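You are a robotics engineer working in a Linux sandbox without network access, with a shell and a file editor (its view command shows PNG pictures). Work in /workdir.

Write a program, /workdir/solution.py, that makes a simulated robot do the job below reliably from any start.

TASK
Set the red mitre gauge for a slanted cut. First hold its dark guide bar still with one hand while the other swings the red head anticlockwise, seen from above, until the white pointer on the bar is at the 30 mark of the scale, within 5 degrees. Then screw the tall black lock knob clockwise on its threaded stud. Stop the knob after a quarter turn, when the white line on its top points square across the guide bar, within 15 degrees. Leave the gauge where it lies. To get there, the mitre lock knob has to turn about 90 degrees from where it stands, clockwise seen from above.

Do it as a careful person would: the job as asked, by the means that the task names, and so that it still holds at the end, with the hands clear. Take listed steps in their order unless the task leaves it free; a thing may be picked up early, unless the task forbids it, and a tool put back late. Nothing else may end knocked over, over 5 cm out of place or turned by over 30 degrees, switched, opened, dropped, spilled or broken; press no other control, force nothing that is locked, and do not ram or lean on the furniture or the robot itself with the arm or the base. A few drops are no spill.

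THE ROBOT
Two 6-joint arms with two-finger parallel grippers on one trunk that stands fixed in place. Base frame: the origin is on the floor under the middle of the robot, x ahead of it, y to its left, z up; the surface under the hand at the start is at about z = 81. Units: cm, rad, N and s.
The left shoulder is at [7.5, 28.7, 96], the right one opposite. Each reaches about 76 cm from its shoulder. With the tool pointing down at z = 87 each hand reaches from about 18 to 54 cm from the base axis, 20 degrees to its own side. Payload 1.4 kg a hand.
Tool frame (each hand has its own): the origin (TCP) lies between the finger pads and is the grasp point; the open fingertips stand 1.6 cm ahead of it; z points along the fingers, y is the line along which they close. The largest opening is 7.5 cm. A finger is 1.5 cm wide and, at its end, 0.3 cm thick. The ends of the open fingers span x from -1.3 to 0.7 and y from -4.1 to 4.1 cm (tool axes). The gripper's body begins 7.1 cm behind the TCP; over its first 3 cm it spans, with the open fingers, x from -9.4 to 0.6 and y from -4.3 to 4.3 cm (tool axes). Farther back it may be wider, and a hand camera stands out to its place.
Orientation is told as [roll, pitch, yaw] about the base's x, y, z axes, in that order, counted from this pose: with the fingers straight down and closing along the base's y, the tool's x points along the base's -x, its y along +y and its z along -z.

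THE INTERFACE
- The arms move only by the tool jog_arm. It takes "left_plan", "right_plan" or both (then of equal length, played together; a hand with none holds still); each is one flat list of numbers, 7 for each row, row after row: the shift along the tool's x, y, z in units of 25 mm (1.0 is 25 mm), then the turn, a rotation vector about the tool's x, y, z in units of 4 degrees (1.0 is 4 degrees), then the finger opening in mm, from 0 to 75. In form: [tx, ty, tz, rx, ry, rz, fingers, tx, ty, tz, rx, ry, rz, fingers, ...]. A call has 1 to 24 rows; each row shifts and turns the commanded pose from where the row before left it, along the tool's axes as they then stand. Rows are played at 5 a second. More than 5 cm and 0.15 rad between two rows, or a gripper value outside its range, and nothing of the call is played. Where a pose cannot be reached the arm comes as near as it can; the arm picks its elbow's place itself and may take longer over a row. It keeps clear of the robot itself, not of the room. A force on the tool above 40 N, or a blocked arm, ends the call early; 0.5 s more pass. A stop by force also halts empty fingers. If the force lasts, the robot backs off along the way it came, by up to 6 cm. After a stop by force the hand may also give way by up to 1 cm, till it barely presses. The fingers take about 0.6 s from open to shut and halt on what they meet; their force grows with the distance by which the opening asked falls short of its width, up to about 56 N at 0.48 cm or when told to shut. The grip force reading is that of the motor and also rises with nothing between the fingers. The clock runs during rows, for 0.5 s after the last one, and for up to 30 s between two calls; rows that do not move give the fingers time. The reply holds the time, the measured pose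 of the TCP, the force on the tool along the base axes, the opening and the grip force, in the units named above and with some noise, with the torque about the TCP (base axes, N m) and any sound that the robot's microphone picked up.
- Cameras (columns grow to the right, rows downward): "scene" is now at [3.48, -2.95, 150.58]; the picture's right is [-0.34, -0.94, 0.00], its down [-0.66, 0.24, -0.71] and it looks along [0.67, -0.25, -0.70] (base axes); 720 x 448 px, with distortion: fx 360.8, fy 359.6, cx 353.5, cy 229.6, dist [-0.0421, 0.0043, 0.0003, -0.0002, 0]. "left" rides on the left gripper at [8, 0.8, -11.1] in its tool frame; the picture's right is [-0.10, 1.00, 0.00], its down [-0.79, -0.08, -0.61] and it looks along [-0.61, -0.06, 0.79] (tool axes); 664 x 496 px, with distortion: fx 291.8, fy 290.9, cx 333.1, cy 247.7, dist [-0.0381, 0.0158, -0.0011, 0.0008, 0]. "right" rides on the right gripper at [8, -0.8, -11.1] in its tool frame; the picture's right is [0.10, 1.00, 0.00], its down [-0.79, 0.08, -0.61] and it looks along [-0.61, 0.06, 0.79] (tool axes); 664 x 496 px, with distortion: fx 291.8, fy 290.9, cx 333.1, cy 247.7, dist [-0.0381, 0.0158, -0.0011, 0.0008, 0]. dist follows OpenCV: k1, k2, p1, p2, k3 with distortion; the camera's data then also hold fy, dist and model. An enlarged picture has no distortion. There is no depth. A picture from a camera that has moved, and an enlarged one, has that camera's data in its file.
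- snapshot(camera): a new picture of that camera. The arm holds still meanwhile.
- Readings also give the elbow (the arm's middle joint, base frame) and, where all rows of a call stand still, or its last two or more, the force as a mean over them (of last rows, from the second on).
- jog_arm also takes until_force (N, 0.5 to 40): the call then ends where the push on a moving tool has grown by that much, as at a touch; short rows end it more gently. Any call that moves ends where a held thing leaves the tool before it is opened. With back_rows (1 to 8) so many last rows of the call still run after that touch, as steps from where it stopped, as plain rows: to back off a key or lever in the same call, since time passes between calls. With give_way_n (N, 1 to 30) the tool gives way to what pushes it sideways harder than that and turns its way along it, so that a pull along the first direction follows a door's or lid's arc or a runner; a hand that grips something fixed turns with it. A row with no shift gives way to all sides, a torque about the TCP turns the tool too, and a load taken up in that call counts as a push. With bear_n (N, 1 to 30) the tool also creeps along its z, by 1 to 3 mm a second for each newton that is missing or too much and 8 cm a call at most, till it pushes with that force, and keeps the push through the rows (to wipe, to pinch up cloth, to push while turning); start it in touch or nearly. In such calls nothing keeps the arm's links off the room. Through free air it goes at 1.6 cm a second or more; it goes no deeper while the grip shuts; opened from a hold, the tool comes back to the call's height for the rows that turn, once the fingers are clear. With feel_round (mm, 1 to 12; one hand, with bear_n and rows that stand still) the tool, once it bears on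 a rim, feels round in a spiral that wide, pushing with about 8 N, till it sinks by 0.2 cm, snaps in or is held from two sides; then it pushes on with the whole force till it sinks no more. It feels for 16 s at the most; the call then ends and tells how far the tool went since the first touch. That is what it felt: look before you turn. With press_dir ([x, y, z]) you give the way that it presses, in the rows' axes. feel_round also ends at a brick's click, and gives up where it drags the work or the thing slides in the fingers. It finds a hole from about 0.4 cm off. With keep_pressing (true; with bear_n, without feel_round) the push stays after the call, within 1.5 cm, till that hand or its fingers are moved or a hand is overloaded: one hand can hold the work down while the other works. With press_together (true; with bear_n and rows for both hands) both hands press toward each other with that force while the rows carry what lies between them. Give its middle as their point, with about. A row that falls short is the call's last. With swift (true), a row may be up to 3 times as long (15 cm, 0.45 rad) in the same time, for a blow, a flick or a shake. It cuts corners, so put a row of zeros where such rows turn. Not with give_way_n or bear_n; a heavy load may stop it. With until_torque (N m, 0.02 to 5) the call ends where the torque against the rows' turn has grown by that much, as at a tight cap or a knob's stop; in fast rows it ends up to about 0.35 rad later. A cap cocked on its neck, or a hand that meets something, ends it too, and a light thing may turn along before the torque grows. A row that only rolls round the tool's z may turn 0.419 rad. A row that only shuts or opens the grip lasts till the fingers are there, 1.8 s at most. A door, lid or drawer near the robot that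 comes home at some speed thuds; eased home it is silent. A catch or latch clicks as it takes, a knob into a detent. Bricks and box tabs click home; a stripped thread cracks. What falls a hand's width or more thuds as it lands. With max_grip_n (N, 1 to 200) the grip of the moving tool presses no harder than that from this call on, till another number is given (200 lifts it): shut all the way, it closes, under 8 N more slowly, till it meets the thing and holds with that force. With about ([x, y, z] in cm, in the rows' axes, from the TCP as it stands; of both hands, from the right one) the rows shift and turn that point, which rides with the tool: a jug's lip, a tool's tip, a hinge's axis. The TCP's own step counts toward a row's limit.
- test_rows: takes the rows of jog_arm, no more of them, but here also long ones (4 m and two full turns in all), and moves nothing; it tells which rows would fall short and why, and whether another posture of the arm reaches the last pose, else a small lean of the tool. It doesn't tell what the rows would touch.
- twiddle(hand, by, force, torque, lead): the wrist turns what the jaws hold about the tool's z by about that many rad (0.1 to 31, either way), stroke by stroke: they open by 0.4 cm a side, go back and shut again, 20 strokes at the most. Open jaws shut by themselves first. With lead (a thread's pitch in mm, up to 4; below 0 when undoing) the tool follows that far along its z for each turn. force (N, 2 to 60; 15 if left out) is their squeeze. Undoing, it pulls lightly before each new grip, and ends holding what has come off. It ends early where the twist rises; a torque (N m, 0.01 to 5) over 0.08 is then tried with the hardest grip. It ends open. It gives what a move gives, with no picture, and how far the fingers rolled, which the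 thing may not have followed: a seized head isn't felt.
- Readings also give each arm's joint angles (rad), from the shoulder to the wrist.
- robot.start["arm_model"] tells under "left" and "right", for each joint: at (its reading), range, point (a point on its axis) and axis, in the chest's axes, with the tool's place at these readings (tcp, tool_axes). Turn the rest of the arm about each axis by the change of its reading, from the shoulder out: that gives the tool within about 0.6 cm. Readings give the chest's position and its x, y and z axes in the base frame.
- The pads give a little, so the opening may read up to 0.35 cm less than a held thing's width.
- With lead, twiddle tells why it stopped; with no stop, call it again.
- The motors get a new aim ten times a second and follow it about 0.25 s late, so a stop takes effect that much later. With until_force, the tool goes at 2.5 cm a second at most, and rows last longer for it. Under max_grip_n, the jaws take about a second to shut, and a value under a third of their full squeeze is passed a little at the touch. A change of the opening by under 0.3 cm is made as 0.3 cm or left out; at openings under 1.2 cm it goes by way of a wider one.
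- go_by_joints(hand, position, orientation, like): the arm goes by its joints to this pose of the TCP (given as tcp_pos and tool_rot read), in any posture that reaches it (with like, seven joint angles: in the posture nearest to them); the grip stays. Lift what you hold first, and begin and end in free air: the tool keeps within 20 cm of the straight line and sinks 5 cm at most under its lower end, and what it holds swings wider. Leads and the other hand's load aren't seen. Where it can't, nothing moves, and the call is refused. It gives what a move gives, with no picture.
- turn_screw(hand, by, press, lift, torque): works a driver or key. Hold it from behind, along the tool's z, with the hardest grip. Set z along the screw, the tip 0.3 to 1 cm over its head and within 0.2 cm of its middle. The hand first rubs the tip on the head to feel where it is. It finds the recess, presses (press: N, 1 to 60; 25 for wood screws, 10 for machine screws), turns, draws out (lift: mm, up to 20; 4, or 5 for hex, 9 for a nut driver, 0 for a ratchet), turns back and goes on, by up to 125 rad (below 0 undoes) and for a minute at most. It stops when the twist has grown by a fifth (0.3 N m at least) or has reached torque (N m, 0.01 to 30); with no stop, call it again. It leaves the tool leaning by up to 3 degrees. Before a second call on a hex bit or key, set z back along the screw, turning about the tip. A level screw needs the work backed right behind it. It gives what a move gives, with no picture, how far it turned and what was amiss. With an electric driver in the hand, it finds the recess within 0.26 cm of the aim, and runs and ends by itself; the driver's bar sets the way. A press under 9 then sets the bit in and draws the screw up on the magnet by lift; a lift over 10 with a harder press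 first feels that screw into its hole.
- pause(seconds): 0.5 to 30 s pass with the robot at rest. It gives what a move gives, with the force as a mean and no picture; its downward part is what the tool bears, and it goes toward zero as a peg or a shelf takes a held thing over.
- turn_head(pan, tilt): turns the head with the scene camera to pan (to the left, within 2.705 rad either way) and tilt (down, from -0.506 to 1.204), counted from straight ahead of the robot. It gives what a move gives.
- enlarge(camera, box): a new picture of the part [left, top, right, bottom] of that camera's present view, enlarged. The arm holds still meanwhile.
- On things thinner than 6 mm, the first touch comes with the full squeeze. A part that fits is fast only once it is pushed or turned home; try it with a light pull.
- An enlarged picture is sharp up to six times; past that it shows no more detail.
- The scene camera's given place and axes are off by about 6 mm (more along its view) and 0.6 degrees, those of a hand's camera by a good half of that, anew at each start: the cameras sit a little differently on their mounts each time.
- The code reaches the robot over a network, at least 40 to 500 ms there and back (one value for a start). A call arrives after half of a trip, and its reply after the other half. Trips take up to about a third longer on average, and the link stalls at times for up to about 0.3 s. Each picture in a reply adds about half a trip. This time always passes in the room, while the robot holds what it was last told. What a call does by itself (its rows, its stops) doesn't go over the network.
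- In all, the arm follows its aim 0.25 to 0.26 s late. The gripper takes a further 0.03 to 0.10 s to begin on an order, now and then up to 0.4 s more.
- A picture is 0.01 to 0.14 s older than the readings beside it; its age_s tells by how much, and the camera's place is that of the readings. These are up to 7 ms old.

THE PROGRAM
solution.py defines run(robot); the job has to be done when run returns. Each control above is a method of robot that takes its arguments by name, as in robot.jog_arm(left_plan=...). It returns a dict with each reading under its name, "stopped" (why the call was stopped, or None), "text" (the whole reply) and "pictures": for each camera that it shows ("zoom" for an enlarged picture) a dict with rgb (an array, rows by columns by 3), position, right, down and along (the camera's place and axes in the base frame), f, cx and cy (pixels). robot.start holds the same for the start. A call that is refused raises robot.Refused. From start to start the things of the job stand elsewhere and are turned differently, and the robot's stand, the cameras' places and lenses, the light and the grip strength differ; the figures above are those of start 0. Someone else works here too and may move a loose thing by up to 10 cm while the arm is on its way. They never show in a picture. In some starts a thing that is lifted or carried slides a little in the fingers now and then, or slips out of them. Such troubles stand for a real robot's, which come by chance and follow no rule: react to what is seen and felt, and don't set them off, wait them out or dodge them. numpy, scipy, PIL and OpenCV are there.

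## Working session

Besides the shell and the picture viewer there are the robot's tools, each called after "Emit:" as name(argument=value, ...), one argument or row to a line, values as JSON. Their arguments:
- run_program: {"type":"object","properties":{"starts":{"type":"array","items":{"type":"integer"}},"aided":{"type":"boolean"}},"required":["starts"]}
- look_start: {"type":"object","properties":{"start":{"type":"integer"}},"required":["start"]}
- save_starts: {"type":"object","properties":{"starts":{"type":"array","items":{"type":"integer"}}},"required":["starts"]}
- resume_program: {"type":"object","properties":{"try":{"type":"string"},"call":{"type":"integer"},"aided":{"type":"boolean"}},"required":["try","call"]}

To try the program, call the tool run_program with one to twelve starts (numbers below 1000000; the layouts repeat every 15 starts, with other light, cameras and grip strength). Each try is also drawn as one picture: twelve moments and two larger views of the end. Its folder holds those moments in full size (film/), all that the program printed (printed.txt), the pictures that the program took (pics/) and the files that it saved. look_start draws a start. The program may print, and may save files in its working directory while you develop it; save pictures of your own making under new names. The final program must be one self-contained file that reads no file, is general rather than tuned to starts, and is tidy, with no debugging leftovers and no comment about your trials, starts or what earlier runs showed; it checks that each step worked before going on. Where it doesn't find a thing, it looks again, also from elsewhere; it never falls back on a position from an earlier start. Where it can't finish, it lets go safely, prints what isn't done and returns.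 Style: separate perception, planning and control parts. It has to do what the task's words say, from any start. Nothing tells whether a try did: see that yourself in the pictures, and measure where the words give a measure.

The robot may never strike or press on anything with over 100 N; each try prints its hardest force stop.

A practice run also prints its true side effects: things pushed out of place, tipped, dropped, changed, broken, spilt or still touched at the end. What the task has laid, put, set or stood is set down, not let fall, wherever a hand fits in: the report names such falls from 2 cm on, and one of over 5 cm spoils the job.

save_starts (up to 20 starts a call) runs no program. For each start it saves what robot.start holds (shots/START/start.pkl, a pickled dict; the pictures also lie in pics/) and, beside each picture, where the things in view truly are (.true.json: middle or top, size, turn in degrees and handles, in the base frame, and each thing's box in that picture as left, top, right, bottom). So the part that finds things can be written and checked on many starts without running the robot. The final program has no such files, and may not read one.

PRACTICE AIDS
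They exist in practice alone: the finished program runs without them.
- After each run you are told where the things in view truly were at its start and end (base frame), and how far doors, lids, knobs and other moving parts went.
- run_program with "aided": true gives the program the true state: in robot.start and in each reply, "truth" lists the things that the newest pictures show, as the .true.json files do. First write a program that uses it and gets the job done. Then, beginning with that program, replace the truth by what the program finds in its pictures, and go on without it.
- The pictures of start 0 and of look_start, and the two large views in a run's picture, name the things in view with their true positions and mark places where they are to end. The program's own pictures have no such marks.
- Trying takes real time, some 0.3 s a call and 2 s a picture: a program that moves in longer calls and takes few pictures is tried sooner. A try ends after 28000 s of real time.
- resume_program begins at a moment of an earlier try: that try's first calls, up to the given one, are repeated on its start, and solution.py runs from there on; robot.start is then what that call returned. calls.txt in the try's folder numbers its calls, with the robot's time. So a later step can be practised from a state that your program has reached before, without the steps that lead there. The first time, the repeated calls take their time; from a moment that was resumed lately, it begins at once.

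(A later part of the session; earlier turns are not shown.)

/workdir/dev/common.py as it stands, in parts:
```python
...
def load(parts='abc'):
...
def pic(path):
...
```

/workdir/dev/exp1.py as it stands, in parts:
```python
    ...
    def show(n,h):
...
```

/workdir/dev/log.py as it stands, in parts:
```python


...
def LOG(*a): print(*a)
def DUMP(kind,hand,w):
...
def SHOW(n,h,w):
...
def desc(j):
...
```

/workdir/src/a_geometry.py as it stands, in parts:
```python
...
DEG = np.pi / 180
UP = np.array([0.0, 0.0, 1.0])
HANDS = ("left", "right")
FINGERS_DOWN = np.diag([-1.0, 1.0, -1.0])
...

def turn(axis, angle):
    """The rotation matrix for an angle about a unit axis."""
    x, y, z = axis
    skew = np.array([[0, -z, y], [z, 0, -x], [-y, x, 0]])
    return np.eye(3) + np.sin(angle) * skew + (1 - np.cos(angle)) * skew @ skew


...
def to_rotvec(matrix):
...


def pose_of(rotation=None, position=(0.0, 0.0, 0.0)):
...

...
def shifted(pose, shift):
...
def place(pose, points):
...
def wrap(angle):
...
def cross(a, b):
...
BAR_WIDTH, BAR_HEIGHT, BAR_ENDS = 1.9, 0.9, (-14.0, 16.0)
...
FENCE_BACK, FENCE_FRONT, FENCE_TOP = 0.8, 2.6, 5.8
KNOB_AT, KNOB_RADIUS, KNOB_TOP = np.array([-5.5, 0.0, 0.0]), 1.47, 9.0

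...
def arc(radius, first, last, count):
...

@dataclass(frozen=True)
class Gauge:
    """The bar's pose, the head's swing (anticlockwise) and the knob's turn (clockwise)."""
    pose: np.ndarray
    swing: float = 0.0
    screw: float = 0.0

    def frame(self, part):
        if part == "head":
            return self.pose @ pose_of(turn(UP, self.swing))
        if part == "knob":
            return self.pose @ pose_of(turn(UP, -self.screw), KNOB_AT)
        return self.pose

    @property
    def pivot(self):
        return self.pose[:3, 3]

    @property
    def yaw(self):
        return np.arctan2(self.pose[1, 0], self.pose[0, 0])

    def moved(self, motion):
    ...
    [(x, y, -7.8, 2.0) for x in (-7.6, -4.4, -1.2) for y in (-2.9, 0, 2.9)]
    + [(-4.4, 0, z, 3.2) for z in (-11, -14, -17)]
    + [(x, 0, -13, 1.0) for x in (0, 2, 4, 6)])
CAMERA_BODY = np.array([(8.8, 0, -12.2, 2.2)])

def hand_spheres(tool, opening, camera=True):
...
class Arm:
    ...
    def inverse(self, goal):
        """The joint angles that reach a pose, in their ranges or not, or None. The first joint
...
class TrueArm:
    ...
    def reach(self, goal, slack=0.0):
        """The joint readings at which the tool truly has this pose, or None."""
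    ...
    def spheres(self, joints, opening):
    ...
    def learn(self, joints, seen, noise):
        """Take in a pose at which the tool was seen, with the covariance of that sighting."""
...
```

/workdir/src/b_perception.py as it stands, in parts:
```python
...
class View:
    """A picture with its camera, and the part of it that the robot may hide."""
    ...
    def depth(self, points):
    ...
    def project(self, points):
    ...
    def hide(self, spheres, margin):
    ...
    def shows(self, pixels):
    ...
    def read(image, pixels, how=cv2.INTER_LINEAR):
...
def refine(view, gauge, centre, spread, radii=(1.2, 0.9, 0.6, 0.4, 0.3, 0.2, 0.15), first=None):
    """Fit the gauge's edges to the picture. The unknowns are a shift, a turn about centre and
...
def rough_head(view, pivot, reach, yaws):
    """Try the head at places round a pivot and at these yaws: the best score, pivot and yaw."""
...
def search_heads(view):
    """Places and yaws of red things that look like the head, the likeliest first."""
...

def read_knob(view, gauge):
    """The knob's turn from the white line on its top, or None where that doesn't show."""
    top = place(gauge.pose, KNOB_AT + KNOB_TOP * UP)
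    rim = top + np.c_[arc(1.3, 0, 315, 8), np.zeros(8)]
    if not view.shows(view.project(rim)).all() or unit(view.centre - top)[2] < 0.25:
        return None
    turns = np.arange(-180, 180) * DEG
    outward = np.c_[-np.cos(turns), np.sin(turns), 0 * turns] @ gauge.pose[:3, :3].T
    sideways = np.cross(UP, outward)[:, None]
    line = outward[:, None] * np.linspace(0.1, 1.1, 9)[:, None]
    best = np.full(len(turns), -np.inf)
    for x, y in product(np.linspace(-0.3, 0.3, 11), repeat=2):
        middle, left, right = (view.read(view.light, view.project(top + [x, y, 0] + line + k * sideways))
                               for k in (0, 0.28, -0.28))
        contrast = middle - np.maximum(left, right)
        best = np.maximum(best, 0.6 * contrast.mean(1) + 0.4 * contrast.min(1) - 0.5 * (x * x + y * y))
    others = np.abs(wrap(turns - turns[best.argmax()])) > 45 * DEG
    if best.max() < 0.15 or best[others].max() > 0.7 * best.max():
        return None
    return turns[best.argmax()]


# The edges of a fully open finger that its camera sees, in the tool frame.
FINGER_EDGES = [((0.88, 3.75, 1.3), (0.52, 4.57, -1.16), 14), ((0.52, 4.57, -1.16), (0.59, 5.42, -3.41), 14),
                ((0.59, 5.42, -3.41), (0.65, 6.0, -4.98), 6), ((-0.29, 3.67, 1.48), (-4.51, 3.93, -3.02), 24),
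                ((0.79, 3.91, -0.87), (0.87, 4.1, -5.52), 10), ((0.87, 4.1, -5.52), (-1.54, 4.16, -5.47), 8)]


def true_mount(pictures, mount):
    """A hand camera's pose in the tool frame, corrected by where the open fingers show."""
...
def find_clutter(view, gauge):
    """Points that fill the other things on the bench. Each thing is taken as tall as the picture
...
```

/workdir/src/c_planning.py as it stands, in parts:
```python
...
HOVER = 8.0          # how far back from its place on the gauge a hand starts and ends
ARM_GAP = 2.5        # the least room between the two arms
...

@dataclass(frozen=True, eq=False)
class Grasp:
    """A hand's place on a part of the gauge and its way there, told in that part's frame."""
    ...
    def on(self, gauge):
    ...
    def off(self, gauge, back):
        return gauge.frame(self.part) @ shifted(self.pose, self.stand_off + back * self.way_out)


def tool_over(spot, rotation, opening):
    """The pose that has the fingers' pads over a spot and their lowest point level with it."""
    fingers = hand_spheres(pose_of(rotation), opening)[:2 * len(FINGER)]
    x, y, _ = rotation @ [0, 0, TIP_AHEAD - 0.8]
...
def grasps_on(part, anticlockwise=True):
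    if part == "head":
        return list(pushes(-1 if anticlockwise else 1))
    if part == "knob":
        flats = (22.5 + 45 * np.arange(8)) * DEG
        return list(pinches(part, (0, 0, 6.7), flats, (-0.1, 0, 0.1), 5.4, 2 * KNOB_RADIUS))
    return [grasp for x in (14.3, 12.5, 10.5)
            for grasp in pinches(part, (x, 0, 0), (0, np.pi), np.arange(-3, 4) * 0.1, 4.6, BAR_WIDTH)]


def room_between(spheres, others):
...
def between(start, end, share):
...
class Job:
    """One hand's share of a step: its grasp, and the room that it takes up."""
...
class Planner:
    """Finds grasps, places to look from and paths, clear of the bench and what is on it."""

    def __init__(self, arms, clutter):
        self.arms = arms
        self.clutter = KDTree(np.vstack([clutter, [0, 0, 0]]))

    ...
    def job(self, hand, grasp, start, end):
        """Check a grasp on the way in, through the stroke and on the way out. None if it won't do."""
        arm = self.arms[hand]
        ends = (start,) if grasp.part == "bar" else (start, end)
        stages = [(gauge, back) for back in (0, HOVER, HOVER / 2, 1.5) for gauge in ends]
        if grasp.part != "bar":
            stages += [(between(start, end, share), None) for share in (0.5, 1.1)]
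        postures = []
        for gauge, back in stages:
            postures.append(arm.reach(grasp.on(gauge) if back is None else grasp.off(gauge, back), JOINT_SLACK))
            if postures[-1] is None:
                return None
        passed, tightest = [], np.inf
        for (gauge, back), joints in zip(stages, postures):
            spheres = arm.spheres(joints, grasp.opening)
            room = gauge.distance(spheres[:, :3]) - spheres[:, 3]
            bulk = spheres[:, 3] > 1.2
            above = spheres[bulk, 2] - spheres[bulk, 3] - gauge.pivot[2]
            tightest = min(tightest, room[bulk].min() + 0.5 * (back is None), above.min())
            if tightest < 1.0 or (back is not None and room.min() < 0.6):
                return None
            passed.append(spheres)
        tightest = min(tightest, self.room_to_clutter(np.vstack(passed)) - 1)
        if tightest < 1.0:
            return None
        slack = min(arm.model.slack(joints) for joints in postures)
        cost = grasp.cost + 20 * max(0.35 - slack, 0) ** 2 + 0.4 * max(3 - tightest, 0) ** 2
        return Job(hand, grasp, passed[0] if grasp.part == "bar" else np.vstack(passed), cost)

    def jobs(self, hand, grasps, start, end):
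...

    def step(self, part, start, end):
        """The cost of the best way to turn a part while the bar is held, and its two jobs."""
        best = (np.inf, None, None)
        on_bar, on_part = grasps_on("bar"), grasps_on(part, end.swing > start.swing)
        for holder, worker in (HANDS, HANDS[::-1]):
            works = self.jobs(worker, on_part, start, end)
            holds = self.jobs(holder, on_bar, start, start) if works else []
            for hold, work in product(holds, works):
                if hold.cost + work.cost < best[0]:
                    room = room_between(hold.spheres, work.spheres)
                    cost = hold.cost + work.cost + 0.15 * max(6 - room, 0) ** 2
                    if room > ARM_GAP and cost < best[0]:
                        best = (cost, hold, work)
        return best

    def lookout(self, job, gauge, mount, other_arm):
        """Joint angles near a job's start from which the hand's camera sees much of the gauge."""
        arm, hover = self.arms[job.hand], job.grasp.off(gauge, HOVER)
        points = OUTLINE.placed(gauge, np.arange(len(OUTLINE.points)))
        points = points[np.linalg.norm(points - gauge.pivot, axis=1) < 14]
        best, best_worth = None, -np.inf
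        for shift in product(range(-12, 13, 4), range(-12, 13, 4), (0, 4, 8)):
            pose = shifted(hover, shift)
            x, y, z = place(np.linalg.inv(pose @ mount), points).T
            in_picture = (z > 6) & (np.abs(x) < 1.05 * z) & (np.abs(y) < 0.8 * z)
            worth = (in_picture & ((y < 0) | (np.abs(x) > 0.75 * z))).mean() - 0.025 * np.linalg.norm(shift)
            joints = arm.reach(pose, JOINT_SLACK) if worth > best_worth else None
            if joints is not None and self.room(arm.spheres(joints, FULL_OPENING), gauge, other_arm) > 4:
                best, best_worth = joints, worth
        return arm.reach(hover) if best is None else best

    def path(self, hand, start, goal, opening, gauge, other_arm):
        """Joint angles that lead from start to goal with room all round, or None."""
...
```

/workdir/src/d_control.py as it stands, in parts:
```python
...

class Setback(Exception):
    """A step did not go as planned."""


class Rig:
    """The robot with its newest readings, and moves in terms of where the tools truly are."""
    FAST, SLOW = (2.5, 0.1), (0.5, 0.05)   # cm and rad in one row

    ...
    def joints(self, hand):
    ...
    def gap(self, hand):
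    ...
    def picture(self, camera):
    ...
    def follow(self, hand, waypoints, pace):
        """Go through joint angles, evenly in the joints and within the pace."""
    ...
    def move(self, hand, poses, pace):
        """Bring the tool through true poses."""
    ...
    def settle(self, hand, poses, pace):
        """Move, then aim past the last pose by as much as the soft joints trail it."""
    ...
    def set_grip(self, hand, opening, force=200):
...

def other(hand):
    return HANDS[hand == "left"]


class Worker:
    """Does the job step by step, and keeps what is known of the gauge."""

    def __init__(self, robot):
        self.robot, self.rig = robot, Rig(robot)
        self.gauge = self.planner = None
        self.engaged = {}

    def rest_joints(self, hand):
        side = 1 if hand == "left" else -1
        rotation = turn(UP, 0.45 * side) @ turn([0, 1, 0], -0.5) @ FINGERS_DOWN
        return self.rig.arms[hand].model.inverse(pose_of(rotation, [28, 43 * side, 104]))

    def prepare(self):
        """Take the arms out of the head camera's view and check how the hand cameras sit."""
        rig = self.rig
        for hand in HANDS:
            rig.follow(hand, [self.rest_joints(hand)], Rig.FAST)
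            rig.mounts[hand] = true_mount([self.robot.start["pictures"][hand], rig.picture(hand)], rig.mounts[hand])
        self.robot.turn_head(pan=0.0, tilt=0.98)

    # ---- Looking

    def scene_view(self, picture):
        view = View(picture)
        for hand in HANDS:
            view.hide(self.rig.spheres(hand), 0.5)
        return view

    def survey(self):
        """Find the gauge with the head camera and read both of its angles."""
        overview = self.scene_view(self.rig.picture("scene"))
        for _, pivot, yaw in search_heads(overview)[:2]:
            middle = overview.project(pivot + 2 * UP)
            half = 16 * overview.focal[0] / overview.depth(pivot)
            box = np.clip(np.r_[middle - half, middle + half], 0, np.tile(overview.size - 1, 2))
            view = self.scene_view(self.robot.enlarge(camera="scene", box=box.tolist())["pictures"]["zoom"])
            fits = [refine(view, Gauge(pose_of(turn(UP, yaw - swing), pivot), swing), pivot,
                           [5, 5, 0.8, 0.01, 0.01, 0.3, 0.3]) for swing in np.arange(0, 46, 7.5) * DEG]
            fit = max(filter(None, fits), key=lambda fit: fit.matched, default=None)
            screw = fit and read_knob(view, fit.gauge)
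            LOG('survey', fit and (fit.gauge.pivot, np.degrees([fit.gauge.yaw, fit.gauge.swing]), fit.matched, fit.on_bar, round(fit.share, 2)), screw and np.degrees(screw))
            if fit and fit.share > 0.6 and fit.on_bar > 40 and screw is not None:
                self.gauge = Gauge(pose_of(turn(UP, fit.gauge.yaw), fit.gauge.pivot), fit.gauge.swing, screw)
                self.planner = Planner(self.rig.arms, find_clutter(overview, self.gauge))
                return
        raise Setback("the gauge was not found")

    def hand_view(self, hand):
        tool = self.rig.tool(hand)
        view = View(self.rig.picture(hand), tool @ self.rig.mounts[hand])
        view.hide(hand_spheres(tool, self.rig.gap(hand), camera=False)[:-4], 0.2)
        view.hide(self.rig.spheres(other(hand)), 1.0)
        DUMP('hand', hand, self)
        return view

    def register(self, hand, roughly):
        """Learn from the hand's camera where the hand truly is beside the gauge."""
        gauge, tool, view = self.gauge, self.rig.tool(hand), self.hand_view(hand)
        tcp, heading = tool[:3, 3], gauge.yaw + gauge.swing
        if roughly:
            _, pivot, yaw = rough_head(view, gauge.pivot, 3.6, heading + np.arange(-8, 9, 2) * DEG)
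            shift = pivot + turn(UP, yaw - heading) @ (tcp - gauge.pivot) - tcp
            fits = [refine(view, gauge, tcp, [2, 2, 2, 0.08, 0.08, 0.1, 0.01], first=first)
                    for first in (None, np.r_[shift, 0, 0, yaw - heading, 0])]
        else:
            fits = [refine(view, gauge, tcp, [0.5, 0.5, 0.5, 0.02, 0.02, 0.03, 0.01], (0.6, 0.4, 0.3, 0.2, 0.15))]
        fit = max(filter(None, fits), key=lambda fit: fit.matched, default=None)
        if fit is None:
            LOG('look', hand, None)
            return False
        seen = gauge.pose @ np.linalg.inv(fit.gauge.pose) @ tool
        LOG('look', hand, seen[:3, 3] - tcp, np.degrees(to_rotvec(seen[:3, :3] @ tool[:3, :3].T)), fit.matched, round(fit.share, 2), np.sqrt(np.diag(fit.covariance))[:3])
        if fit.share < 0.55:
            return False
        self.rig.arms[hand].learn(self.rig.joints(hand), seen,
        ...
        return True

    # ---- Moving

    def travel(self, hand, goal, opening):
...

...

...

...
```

View /workdir/runs/009_start8/film.png

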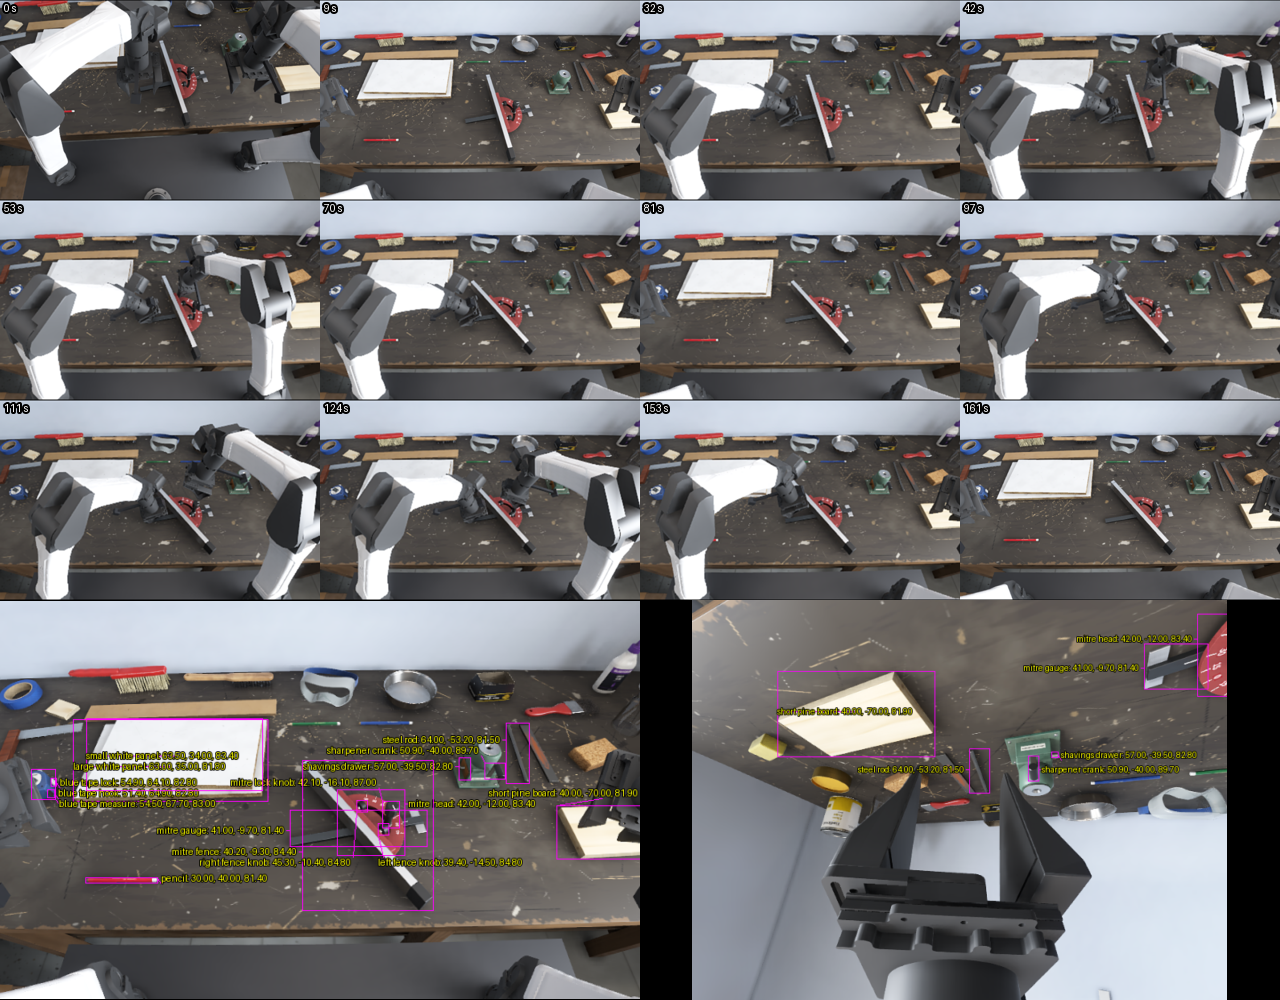

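```bash
cd /workdir && python - <<'E'
p='/workdir/src/b_perception.py'; s=open(p).read()
a=s.index('def read_knob'); b=s.index('# The edges of a fully open finger')
s=s[:a]+'''def read_knob(view, gauge):
    """The knob's turn from the white line on its top, or None where that doesn't show."""
    top = place(gauge.pose, KNOB_AT + KNOB_TOP * UP)
    rim = top + np.c_[arc(1.3, 0, 315, 8), np.zeros(8)]
    if not view.shows(view.project(rim)).all():
        return None
    turns = np.arange(-180, 180, 2) * DEG
    outward = np.c_[-np.cos(turns), np.sin(turns), 0 * turns] @ gauge.pose[:3, :3].T
    sideways = np.cross(outward, UP)
    stations = np.linspace(0.15, 1.05, 9)
    lines = top + outward[:, None] * stations[:, None]
    shifts = np.array(list(product(np.linspace(-0.3, 0.3, 11), np.linspace(-0.3, 0.3, 11), [0])))
    middle, left, right = (view.read(view.light, view.project(shifts[:, None, None] + lines + k * sideways[:, None]))
                           for k in (0, 0.28, -0.28))
    contrast = middle - np.maximum(left, right)
    score = 0.6 * contrast.mean(2) + 0.4 * contrast.min(2) - 0.5 * (shifts ** 2).sum(1, keepdims=True)
    shift, best = np.unravel_index(score.argmax(), score.shape)
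    others = np.abs(wrap(turns - turns[best])) > 45 * DEG
    if score.max() < 0.15 or score[:, others].max() > 0.7 * score.max():
        return None
    across = np.linspace(-0.3, 0.3, 21)
    band = shifts[shift] + lines[best][:, None] + across[:, None] * sideways[best]
    profiles = np.exp(view.read(view.light, view.project(band)))
    weights = np.maximum(profiles - profiles.mean(1, keepdims=True), 1e-6)
    return turns[best] + np.polyfit(stations, weights @ across / weights.sum(1), 1)[0]


'''+s[b:]
open(p,'w').write(s)
E
cat > dev/t10.py <<'E'
import sys,time; sys.path.insert(0,'/workdir/dev')
from common import *
S=load('ab')
for z in sorted(glob.glob('/workdir/runs/009_start8/pics/*zoom.png'))+['/workdir/runs/007_start13/pics/008_zoom.png']+sorted(glob.glob('/workdir/runs/005*/pics/005_zoom.png')):
    n=int(z.split('/')[-1][:3]); p=pic(z[:-12]+'%03d_scene.png'%(n-1)); v=S.View(p); H=S.search_heads(v); _,pv,yaw=H[0]
    view=S.View(pic(z)); t=time.time()
    fits=[S.refine(view,S.Gauge(S.pose_of(S.turn(S.UP,yaw-sw),pv),sw),pv,[5,5,.8,.01,.01,.3,.3]) for sw in np.arange(0,46,7.5)*S.DEG]
    f=max(filter(None,fits),key=lambda f:f.matched); t1=time.time(); k=S.read_knob(view,f.gauge)
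    print(z[-35:],[x and x.matched for x in fits],np.degrees(f.gauge.swing).round(1),k and np.degrees(k).round(1),round(t1-t,1),round(time.time()-t1,1))
E
python dev/t10.py
```

```text
r/runs/009_start8/pics/008_zoom.png [406, 407, 214, 214, 199, 206, 208] 0.2 0.3 0.6 0.1
r/runs/009_start8/pics/060_zoom.png [263, 273, 286, 450, 452, 293, 286] 24.3 -0.1 0.6 0.0
r/runs/009_start8/pics/110_zoom.png [258, 266, 282, 438, 446, 292, 286] 24.4 86.6 0.6 0.0
/runs/007_start13/pics/008_zoom.png [464, 464, 318, 309, 294, 293, 306] 0.1 -0.5 0.6 0.0
r/runs/005_start1/pics/005_zoom.png [499, 352, 351, 330, 323, 324, 329] -0.0 0.0 0.6 0.0
r/runs/005_start7/pics/005_zoom.png [504, 510, 342, 345, 329, 329, 329] -0.1 -0.0 0.6 0.0
r/runs/005_start9/pics/005_zoom.png [477, 481, 346, 335, 331, 324, 324] 0.1 -0.7 0.6 0.0
```

```bash
cd /workdir && python - <<'E'
p='/workdir/src/d_control.py'; s=open(p).read()
s=s[:s.index('class Worker')]
s+='''class Worker:
    """Does the job step by step, and keeps what is known of the gauge."""
    HEAD_POSES = [(0.0, 0.98), (-0.4, 0.9), (0.4, 0.9), (0.0, 1.2), (-0.8, 0.8), (0.8, 0.8), (0.0, 0.7)]

    def __init__(self, robot):
        self.robot, self.rig = robot, Rig(robot)
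        self.gauge = self.planner = self.head_pose = None
        self.engaged = {}   # the grasp of each hand that is down at the gauge
        self.failed = []    # jobs that went wrong

    def rest_joints(self, hand):
        side = 1 if hand == "left" else -1
        rotation = turn(UP, 0.45 * side) @ turn([0, 1, 0], -0.5) @ FINGERS_DOWN
        return self.rig.arms[hand].model.inverse(pose_of(rotation, [28, 43 * side, 104]))

    def prepare(self):
        """Take the arms out of the head camera's view and check how the hand cameras sit."""
        rig = self.rig
        for hand in HANDS:
            rig.follow(hand, [self.rest_joints(hand)], Rig.FAST)
            pictures = [self.robot.start["pictures"][hand], rig.picture(hand)]
            rig.mounts[hand] = true_mount(pictures, rig.mounts[hand])

    # ---- Looking

    def scene_view(self, picture):
        view = View(picture)
        for hand in HANDS:
            view.hide(self.rig.spheres(hand), 1.0)
        return view

    def close_view(self, overview, pivot):
        middle = overview.project(pivot + 2 * UP)
        half = 16 * overview.focal[0] / overview.depth(pivot)
        box = np.clip(np.r_[middle - half, middle + half], 0, np.tile(overview.size - 1, 2))
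        return self.scene_view(self.robot.enlarge(camera="scene", box=box.tolist())["pictures"]["zoom"])

    def hand_view(self, hand):
        tool = self.rig.tool(hand)
        view = View(self.rig.picture(hand), tool @ self.rig.mounts[hand])
        view.hide(hand_spheres(tool, self.rig.gap(hand), camera=False), 0.2)
        view.hide(self.rig.spheres(other(hand)), 1.0)
        DUMP('hand', hand, self)
        return view

    def survey(self):
        """Find the gauge with the head camera and read both of its angles."""
        for pan, tilt in self.HEAD_POSES * 2:
            if self.head_pose != (pan, tilt):
                self.robot.turn_head(pan=pan, tilt=tilt)
                self.head_pose = (pan, tilt)
            overview = self.scene_view(self.rig.picture("scene"))
            for _, pivot, heading in search_heads(overview)[:2]:
                gauge = read_gauge(self.close_view(overview, pivot), pivot, heading)
                if gauge:
                    self.gauge = gauge
                    self.planner = Planner(self.rig.arms, find_clutter(overview, gauge), self.failed)
                    return
        raise Unfinished("the gauge was not found")

    def register(self, hand, roughly=False):
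        """Learn from the hand's camera where the hand truly is beside the gauge."""
        tool, view = self.rig.tool(hand), self.hand_view(hand)
        fit = locate(view, self.gauge, tool[:3, 3], roughly)
        if fit:
            seen = self.gauge.pose @ np.linalg.inv(fit.gauge.pose) @ tool
            LOG('look', hand, seen[:3, 3] - tool[:3, 3], np.degrees(to_rotvec(seen[:3, :3] @ tool[:3, :3].T)), fit.matched, round(fit.share, 2), np.sqrt(np.diag(fit.covariance))[:3])
            noise = fit.covariance[:6, :6] + np.diag([0.05] * 3 + [0.003] * 3) ** 2
            self.rig.arms[hand].learn(self.rig.joints(hand), seen, noise)
        elif roughly or not self.is_in_place():
            raise Setback("the gauge is not where it was")

    def is_in_place(self):
        overview = View(self.rig.picture("scene"))
        fit = locate(self.close_view(overview, self.gauge.pivot), self.gauge, self.gauge.pivot, False)
        LOG('in place?', fit and (fit.gauge.pivot - self.gauge.pivot, fit.matched, fit.share))
        return fit is not None and np.linalg.norm((fit.gauge.pivot - self.gauge.pivot)[:2]) < 0.8

    def measure_swing(self, expected):
        """The head's swing as the hands' cameras show it, or None."""
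        guess = replace(self.gauge, swing=expected)
        fits = [read_swing(self.hand_view(hand), guess, self.rig.tool(hand)[:3, 3]) for hand in HANDS]
        LOG('swing', np.degrees(expected).round(1), [fit and (np.degrees([fit.gauge.swing, fit.covariance[6, 6] ** 0.5]), fit.matched, round(fit.share, 2)) for fit in fits])
        return max((fit.gauge.swing for fit in fits if fit), default=None)

    # ---- Moving

    def travel(self, hand, goal, opening):
        rig = self.rig
        path = None if goal is None else self.planner.path(
            hand, rig.joints(hand), goal, max(opening, rig.gap(hand)), self.gauge, rig.spheres(other(hand)))
        if path is None:
            raise Setback(f"there is no clear way for the {hand} arm")
        rig.trims[hand], rig.grips[hand] = np.zeros(6), opening
        rig.follow(hand, path, Rig.FAST)

    def approach(self, job, back):
        """Bring a hand to so far back from its place, looking on the way."""
        rig, hand, grasp = self.rig, job.hand, job.grasp
        lookout = self.planner.lookout(job, self.gauge, rig.mounts[hand], rig.spheres(other(hand)))
        self.travel(hand, lookout, grasp.opening)
        self.register(hand, roughly=True)
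        self.travel(hand, rig.arms[hand].reach(grasp.off(self.gauge, HOVER)), grasp.opening)
        self.register(hand)
        rig.move(hand, [grasp.off(self.gauge, way) for way in (6.5, 5)], Rig.SLOW)
        self.register(hand)
        self.engaged[hand] = grasp
        rig.settle(hand, [grasp.off(self.gauge, way) for way in (4, 3)], Rig.SLOW)
        rig.settle(hand, [grasp.off(self.gauge, way) for way in (2, back)], Rig.SLOW)
        SHOW('arrived', hand, self)

    def withdraw(self, hand):
        """Let go, back away from the gauge and go to rest."""
        rig, grasp = self.rig, self.engaged.pop(hand, None)
        if grasp:
            if rig.grips[hand] != grasp.opening:
                rig.set_grip(hand, grasp.opening)
            part = rig.tool(hand) @ np.linalg.inv(grasp.pose)
            poses = [part @ shifted(grasp.pose, grasp.stand_off + back * grasp.way_out)
                     for back in np.linspace(0, HOVER, 5)]
            rig.trims[hand] = np.zeros(6)
            rig.follow(hand, [q for q in map(rig.arms[hand].reach, poses) if q is not None], Rig.SLOW)
        if np.abs(rig.joints(hand) - self.rest_joints(hand)).max() > 0.1:
            self.travel(hand, self.rest_joints(hand), rig.grips[hand])

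    # ---- The steps

    def hold_bar(self, job):
        """Lower the fingertips to the bench on both sides of the bar, and grip it."""
        rig, hand, grasp = self.rig, job.hand, job.grasp
        self.approach(job, 1.0)
        trailing = rig.tool(hand)[2, 3] - grasp.off(self.gauge, 1.0)[2, 3]
        for back in (0.3, -0.2, -0.6, -1.0):
            lowered = grasp.off(self.gauge, back)
            rig.move(hand, [lowered], Rig.SLOW)
            held_up = rig.tool(hand)[2, 3] - lowered[2, 3] - trailing
            SHOW(f'down {back} held {held_up:.2f}', hand, self)
            if held_up > 0.25:
                rig.move(hand, [shifted(lowered, (held_up - 0.1) * UP)], Rig.SLOW)
                break
        rig.set_grip(hand, 0)
        SHOW('shut', hand, self)
        self.check_hold(hand, BAR_WIDTH, "bar")

    def check_hold(self, hand, width, name):
        if abs(self.rig.gap(hand) - width) > 0.45:
            raise Setback(f"the {hand} hand does not hold the {name}")

    def stroke(self, job, start, end):
        """Carry a hand round with its part, from one state of the gauge to another."""
        angle = abs(end.swing - start.swing) + abs(end.screw - start.screw)
        shares = np.linspace(0, 1, int(angle / (5 * DEG)) + 2)[1:]
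        self.rig.move(job.hand, [job.grasp.on(between(start, end, share)) for share in shares], Rig.SLOW)

    def swing_head(self, job, hold, goal):
        """Push the head round in ever smaller steps, reading the angle after each."""
        way = np.sign(goal.swing - self.gauge.swing)
        self.approach(job, 0.0)
        pushed = replace(self.gauge, swing=self.gauge.swing - way * 10 * DEG)
        trailing = 0.0
        for short in np.array([9, 3, 0, 0]) * DEG:
            aim = replace(self.gauge, swing=goal.swing - way * short + trailing)
            if way * (aim.swing - pushed.swing) < 0.5 * DEG:
                continue
            self.check_hold(hold.hand, BAR_WIDTH, "bar")
            self.stroke(job, pushed, aim)
            SHOW('pushed', job.hand, self); SHOW('      ', hold.hand, self)
            pushed, before = aim, self.gauge.swing
            expected = before + way * max(way * (aim.swing - trailing - before), 0)
            swing = self.measure_swing(expected)
            self.gauge = replace(self.gauge, swing=expected if swing is None else swing)
            trailing = way * min(way * (aim.swing - self.gauge.swing), 14 * DEG)
            if way * (goal.swing - self.gauge.swing) < 1.2 * DEG:
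                return

    def screw_knob(self, job, hold, goal):
        """Grip the knob by two flats and turn it, a little further for the give of the hand."""
        self.approach(job, 0.0)
        self.rig.set_grip(job.hand, 0, force=30)
        SHOW('shut', job.hand, self)
        self.check_hold(job.hand, KNOB_WIDTH, "knob")
        self.check_hold(hold.hand, BAR_WIDTH, "bar")
        further = np.sign(goal.screw - self.gauge.screw) * 4 * DEG
        self.stroke(job, self.gauge, replace(goal, screw=goal.screw + further))
        SHOW('screwed', job.hand, self); SHOW('       ', hold.hand, self)
        self.gauge = goal

    def attempt(self, setting):
        """Hold the bar, turn the part as far toward its goal as one stroke goes, and let go."""
        goal, hold, work = self.planner.step(setting, self.gauge)
        if goal is None:
            raise Unfinished(f"the hands cannot reach the bar and the {setting.part} together")
        LOG('plan', setting.part, np.degrees([goal.swing, goal.screw]), desc(hold), '|', desc(work), 'room', round(room_between(hold.spheres, work.spheres), 1))
        job = hold
        try:
            self.hold_bar(hold)
            job = work
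            (self.swing_head if setting.part == "head" else self.screw_knob)(work, hold, goal)
        except Setback as setback:
            print(f"Starting the step again: {setback}.")
            self.failed.append(job)
        self.withdraw(work.hand)
        self.withdraw(hold.hand)

    def adjust(self, setting):
        """Work on a part until the head camera shows it well within its tolerance."""
        for _ in range(8):
            if abs(setting.error(self.gauge)) < 0.55 * setting.tolerance:
                return
            self.attempt(setting)
            self.survey()
        if not setting.is_met(self.gauge):
            raise Unfinished(f"the {setting.part} did not come to its mark")

    def let_go(self):
        for hand in sorted(HANDS, key=lambda hand: hand in self.engaged and self.engaged[hand].part == "bar"):
            try:
                if self.planner:
                    self.withdraw(hand)
            except (Setback, self.robot.Refused) as trouble:
                print(f"The {hand} hand is not back at rest: {trouble}.")


def run(robot):
    worker = Worker(robot)
    try:
        worker.prepare()
        worker.survey()
        for setting in SETTINGS:
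            worker.adjust(setting)
    except (Setback, Unfinished, robot.Refused) as trouble:
        print(f"Stopped: {trouble}.")
        worker.let_go()
    for setting in SETTINGS:
        if worker.gauge is None:
            print(f"Not done: the {setting.part} is not set.")
        else:
            angle = setting.goal - setting.error(worker.gauge)
            print(f"{'Done' if setting.is_met(worker.gauge) else 'Not done'}: the {setting.part} is at "
                  f"{angle / DEG:.1f} degrees; its mark is {setting.goal / DEG:.0f}.")
'''
s=s.replace('''class Setback(Exception):
    """A step did not go as planned."""
''','''class Setback(Exception):
    """A step did not go as planned, and may be tried again."""


class Unfinished(Exception):
    """The job cannot go on."""
''')
open(p,'w').write(s)

p='/workdir/src/a_geometry.py'; s=open(p).read()
s=s.replace('''KNOB_AT, KNOB_RADIUS, KNOB_TOP = np.array([-5.5, 0.0, 0.0]), 1.47, 9.0''','''KNOB_AT, KNOB_RADIUS, KNOB_WIDTH, KNOB_TOP = np.array([-5.5, 0.0, 0.0]), 1.47, 2.7, 9.0''')
s=s.replace('''    + [(-4.4, 0, z, 3.2) for z in (-11, -14, -17)]
    + [(x, 0, -13, 1.0) for x in (0, 2, 4, 6)])
CAMERA_BODY = np.array([(8.8, 0, -12.2, 2.2)])''','''    + [(-4.4, 0, z, 3.2) for z in (-11, -14, -17)])
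CAMERA_BODY = np.array([(x, 0, -13, 1.0) for x in (0, 2, 4, 6)] + [(8.8, 0, -12.2, 2.2)])''')
open(p,'w').write(s)

p='/workdir/src/b_perception.py'; s=open(p).read()
s=s.replace('''# The edges of a fully open finger''','''def best_fit(fits, least_share):
    fit = max(filter(None, fits), key=lambda fit: fit.matched, default=None)
    if fit and fit.share <= least_share: LOG('rejected', fit.matched, fit.share)
    return fit if fit and fit.share > least_share else None


def read_gauge(view, pivot, heading):
    """The whole gauge from a close view of the head camera and the head's rough place, or None."""
    fit = best_fit([refine(view, Gauge(pose_of(turn(UP, heading - swing), pivot), swing), pivot,
                           [5, 5, 0.8, 0.01, 0.01, 0.3, 0.3]) for swing in np.arange(0, 46, 5) * DEG], 0.6)
    screw = read_knob(view, fit.gauge) if fit and fit.on_bar > 50 else None
    LOG('survey', fit and (fit.gauge.pivot, np.degrees([fit.gauge.yaw, fit.gauge.swing]), fit.matched, fit.on_bar, round(fit.share, 2)), screw and np.degrees(screw))
    if screw is None:
        return None
    return Gauge(pose_of(turn(UP, fit.gauge.yaw), fit.gauge.pivot), fit.gauge.swing, screw)


def locate(view, gauge, centre, roughly):
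    """Fit a gauge of known swing whose place is known roughly or well. None if it isn't there."""
    if not roughly:
        spread = [0.5, 0.5, 0.5, 0.02, 0.02, 0.03, 0.01]
        return best_fit([refine(view, gauge, centre, spread, (0.6, 0.4, 0.3, 0.2, 0.15))], 0.55)
    heading = gauge.yaw + gauge.swing
    _, pivot, yaw = rough_head(view, gauge.pivot, 3.6, heading + np.arange(-8, 9, 2) * DEG)
    shift = pivot + turn(UP, yaw - heading) @ (centre - gauge.pivot) - centre
    return best_fit([refine(view, gauge, centre, [2, 2, 2, 0.08, 0.08, 0.1, 0.01], first=first)
                     for first in (None, np.r_[shift, 0, 0, yaw - heading, 0])], 0.55)


def read_swing(view, gauge, centre):
    """Fit a gauge whose place is known well and its swing roughly. None if the view tells little."""
    fit = best_fit([refine(view, replace(gauge, swing=gauge.swing + more), centre,
                           [0.5, 0.5, 0.3, 0.01, 0.01, 0.025, 0.2]) for more in np.array([-10, -5, 0, 5]) * DEG], 0.6)
    return fit if fit and fit.matched > 50 and fit.covariance[6, 6] < (1.5 * DEG) ** 2 else None


# The edges of a fully open finger''')
open(p,'w').write(s)

p='/workdir/src/c_planning.py'; s=open(p).read()
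s=s.replace('''@dataclass(frozen=True, eq=False)
class Grasp:''','''@dataclass(frozen=True)
class Setting:
    """An angle of the gauge that has to be set, and in how many strokes that may be done."""
    part: str
    angle: str
    goal: float
    tolerance: float
    strokes: tuple

    def error(self, gauge):
        return wrap(self.goal - getattr(gauge, self.angle))

    def is_met(self, gauge):
        return abs(self.error(gauge)) < 0.9 * self.tolerance


SETTINGS = [Setting("head", "swing", 30 * DEG, 5 * DEG, (1, 2)),
            Setting("knob", "screw", 90 * DEG, 15 * DEG, (1, 2, 3))]


@dataclass(frozen=True, eq=False)
class Grasp:''')
s=s.replace('''    def __init__(self, arms, clutter):
        self.arms = arms
''','''    def __init__(self, arms, clutter, failed):
        self.arms, self.failed = arms, failed
''')
s=s.replace('''        return Job(hand, grasp, passed[0]''','''        cost += 1.5 * sum(job.hand == hand and job.grasp.is_like(grasp) for job in self.failed)
        return Job(hand, grasp, passed[0]''')
s=s.replace('''self.stand_off + back * self.way_out)

''','''self.stand_off + back * self.way_out)

    def is_like(self, grasp):
        return self.part == grasp.part and np.linalg.norm(self.pose[:3, :3] - grasp.pose[:3, :3]) < 0.45

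''',1)
a=s.index('    def step(self'); b=s.index('    def lookout')
s=s[:a]+'''    def step(self, setting, start):
        """The best next stroke for a setting: the state of the gauge after it, the job of the
        hand that holds the bar, and the job of the hand that turns. All None if there is none."""
        best, least = (None, None, None), np.inf
        grasps = grasps_on(setting.part, setting.error(start) > 0)
        holds = {hand: self.jobs(hand, grasps_on("bar"), start, start) for hand in HANDS}
        for strokes, holder in product(setting.strokes, HANDS):
            toll = 1.5 * (strokes - 1)
            if toll >= least or not holds[holder]:
                continue
            end = replace(start, **{setting.angle: getattr(start, setting.angle) + setting.error(start) / strokes})
            for hold, work in product(holds[holder], self.jobs(other(holder), grasps, start, end)):
                if toll + hold.cost + work.cost < least:
                    room = room_between(hold.spheres, work.spheres)
                    cost = toll + hold.cost + work.cost + 0.15 * max(6 - room, 0) ** 2
                    if room > ARM_GAP and cost < least:
                        best, least = (end, hold, work), cost
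        return best

'''+s[b:]
s=s.replace("5.4, 2 * KNOB_RADIUS)","5.4, KNOB_WIDTH)")
open(p,'w').write(s)
p='/workdir/src/d_control.py'; s=open(p).read()
s=s.replace('''def other(hand):
    return HANDS[hand == "left"]


''','')
open(p,'w').write(s)
p='/workdir/src/a_geometry.py'; s=open(p).read()
s=s.replace('''def turn(axis, angle):''','''def other(hand):
    return "right" if hand == "left" else "left"


def turn(axis, angle):''')
open(p,'w').write(s)
E
cat > build.sh <<'E'
#!/bin/sh
cd /workdir
for f in src/*.py; do cat $f; printf '\n\n'; done > solution.py; cat dev/log.py >> solution.py
python -c "import solution"
E
chmod +x build.sh; ./build.sh
```

```text
(no output)
```

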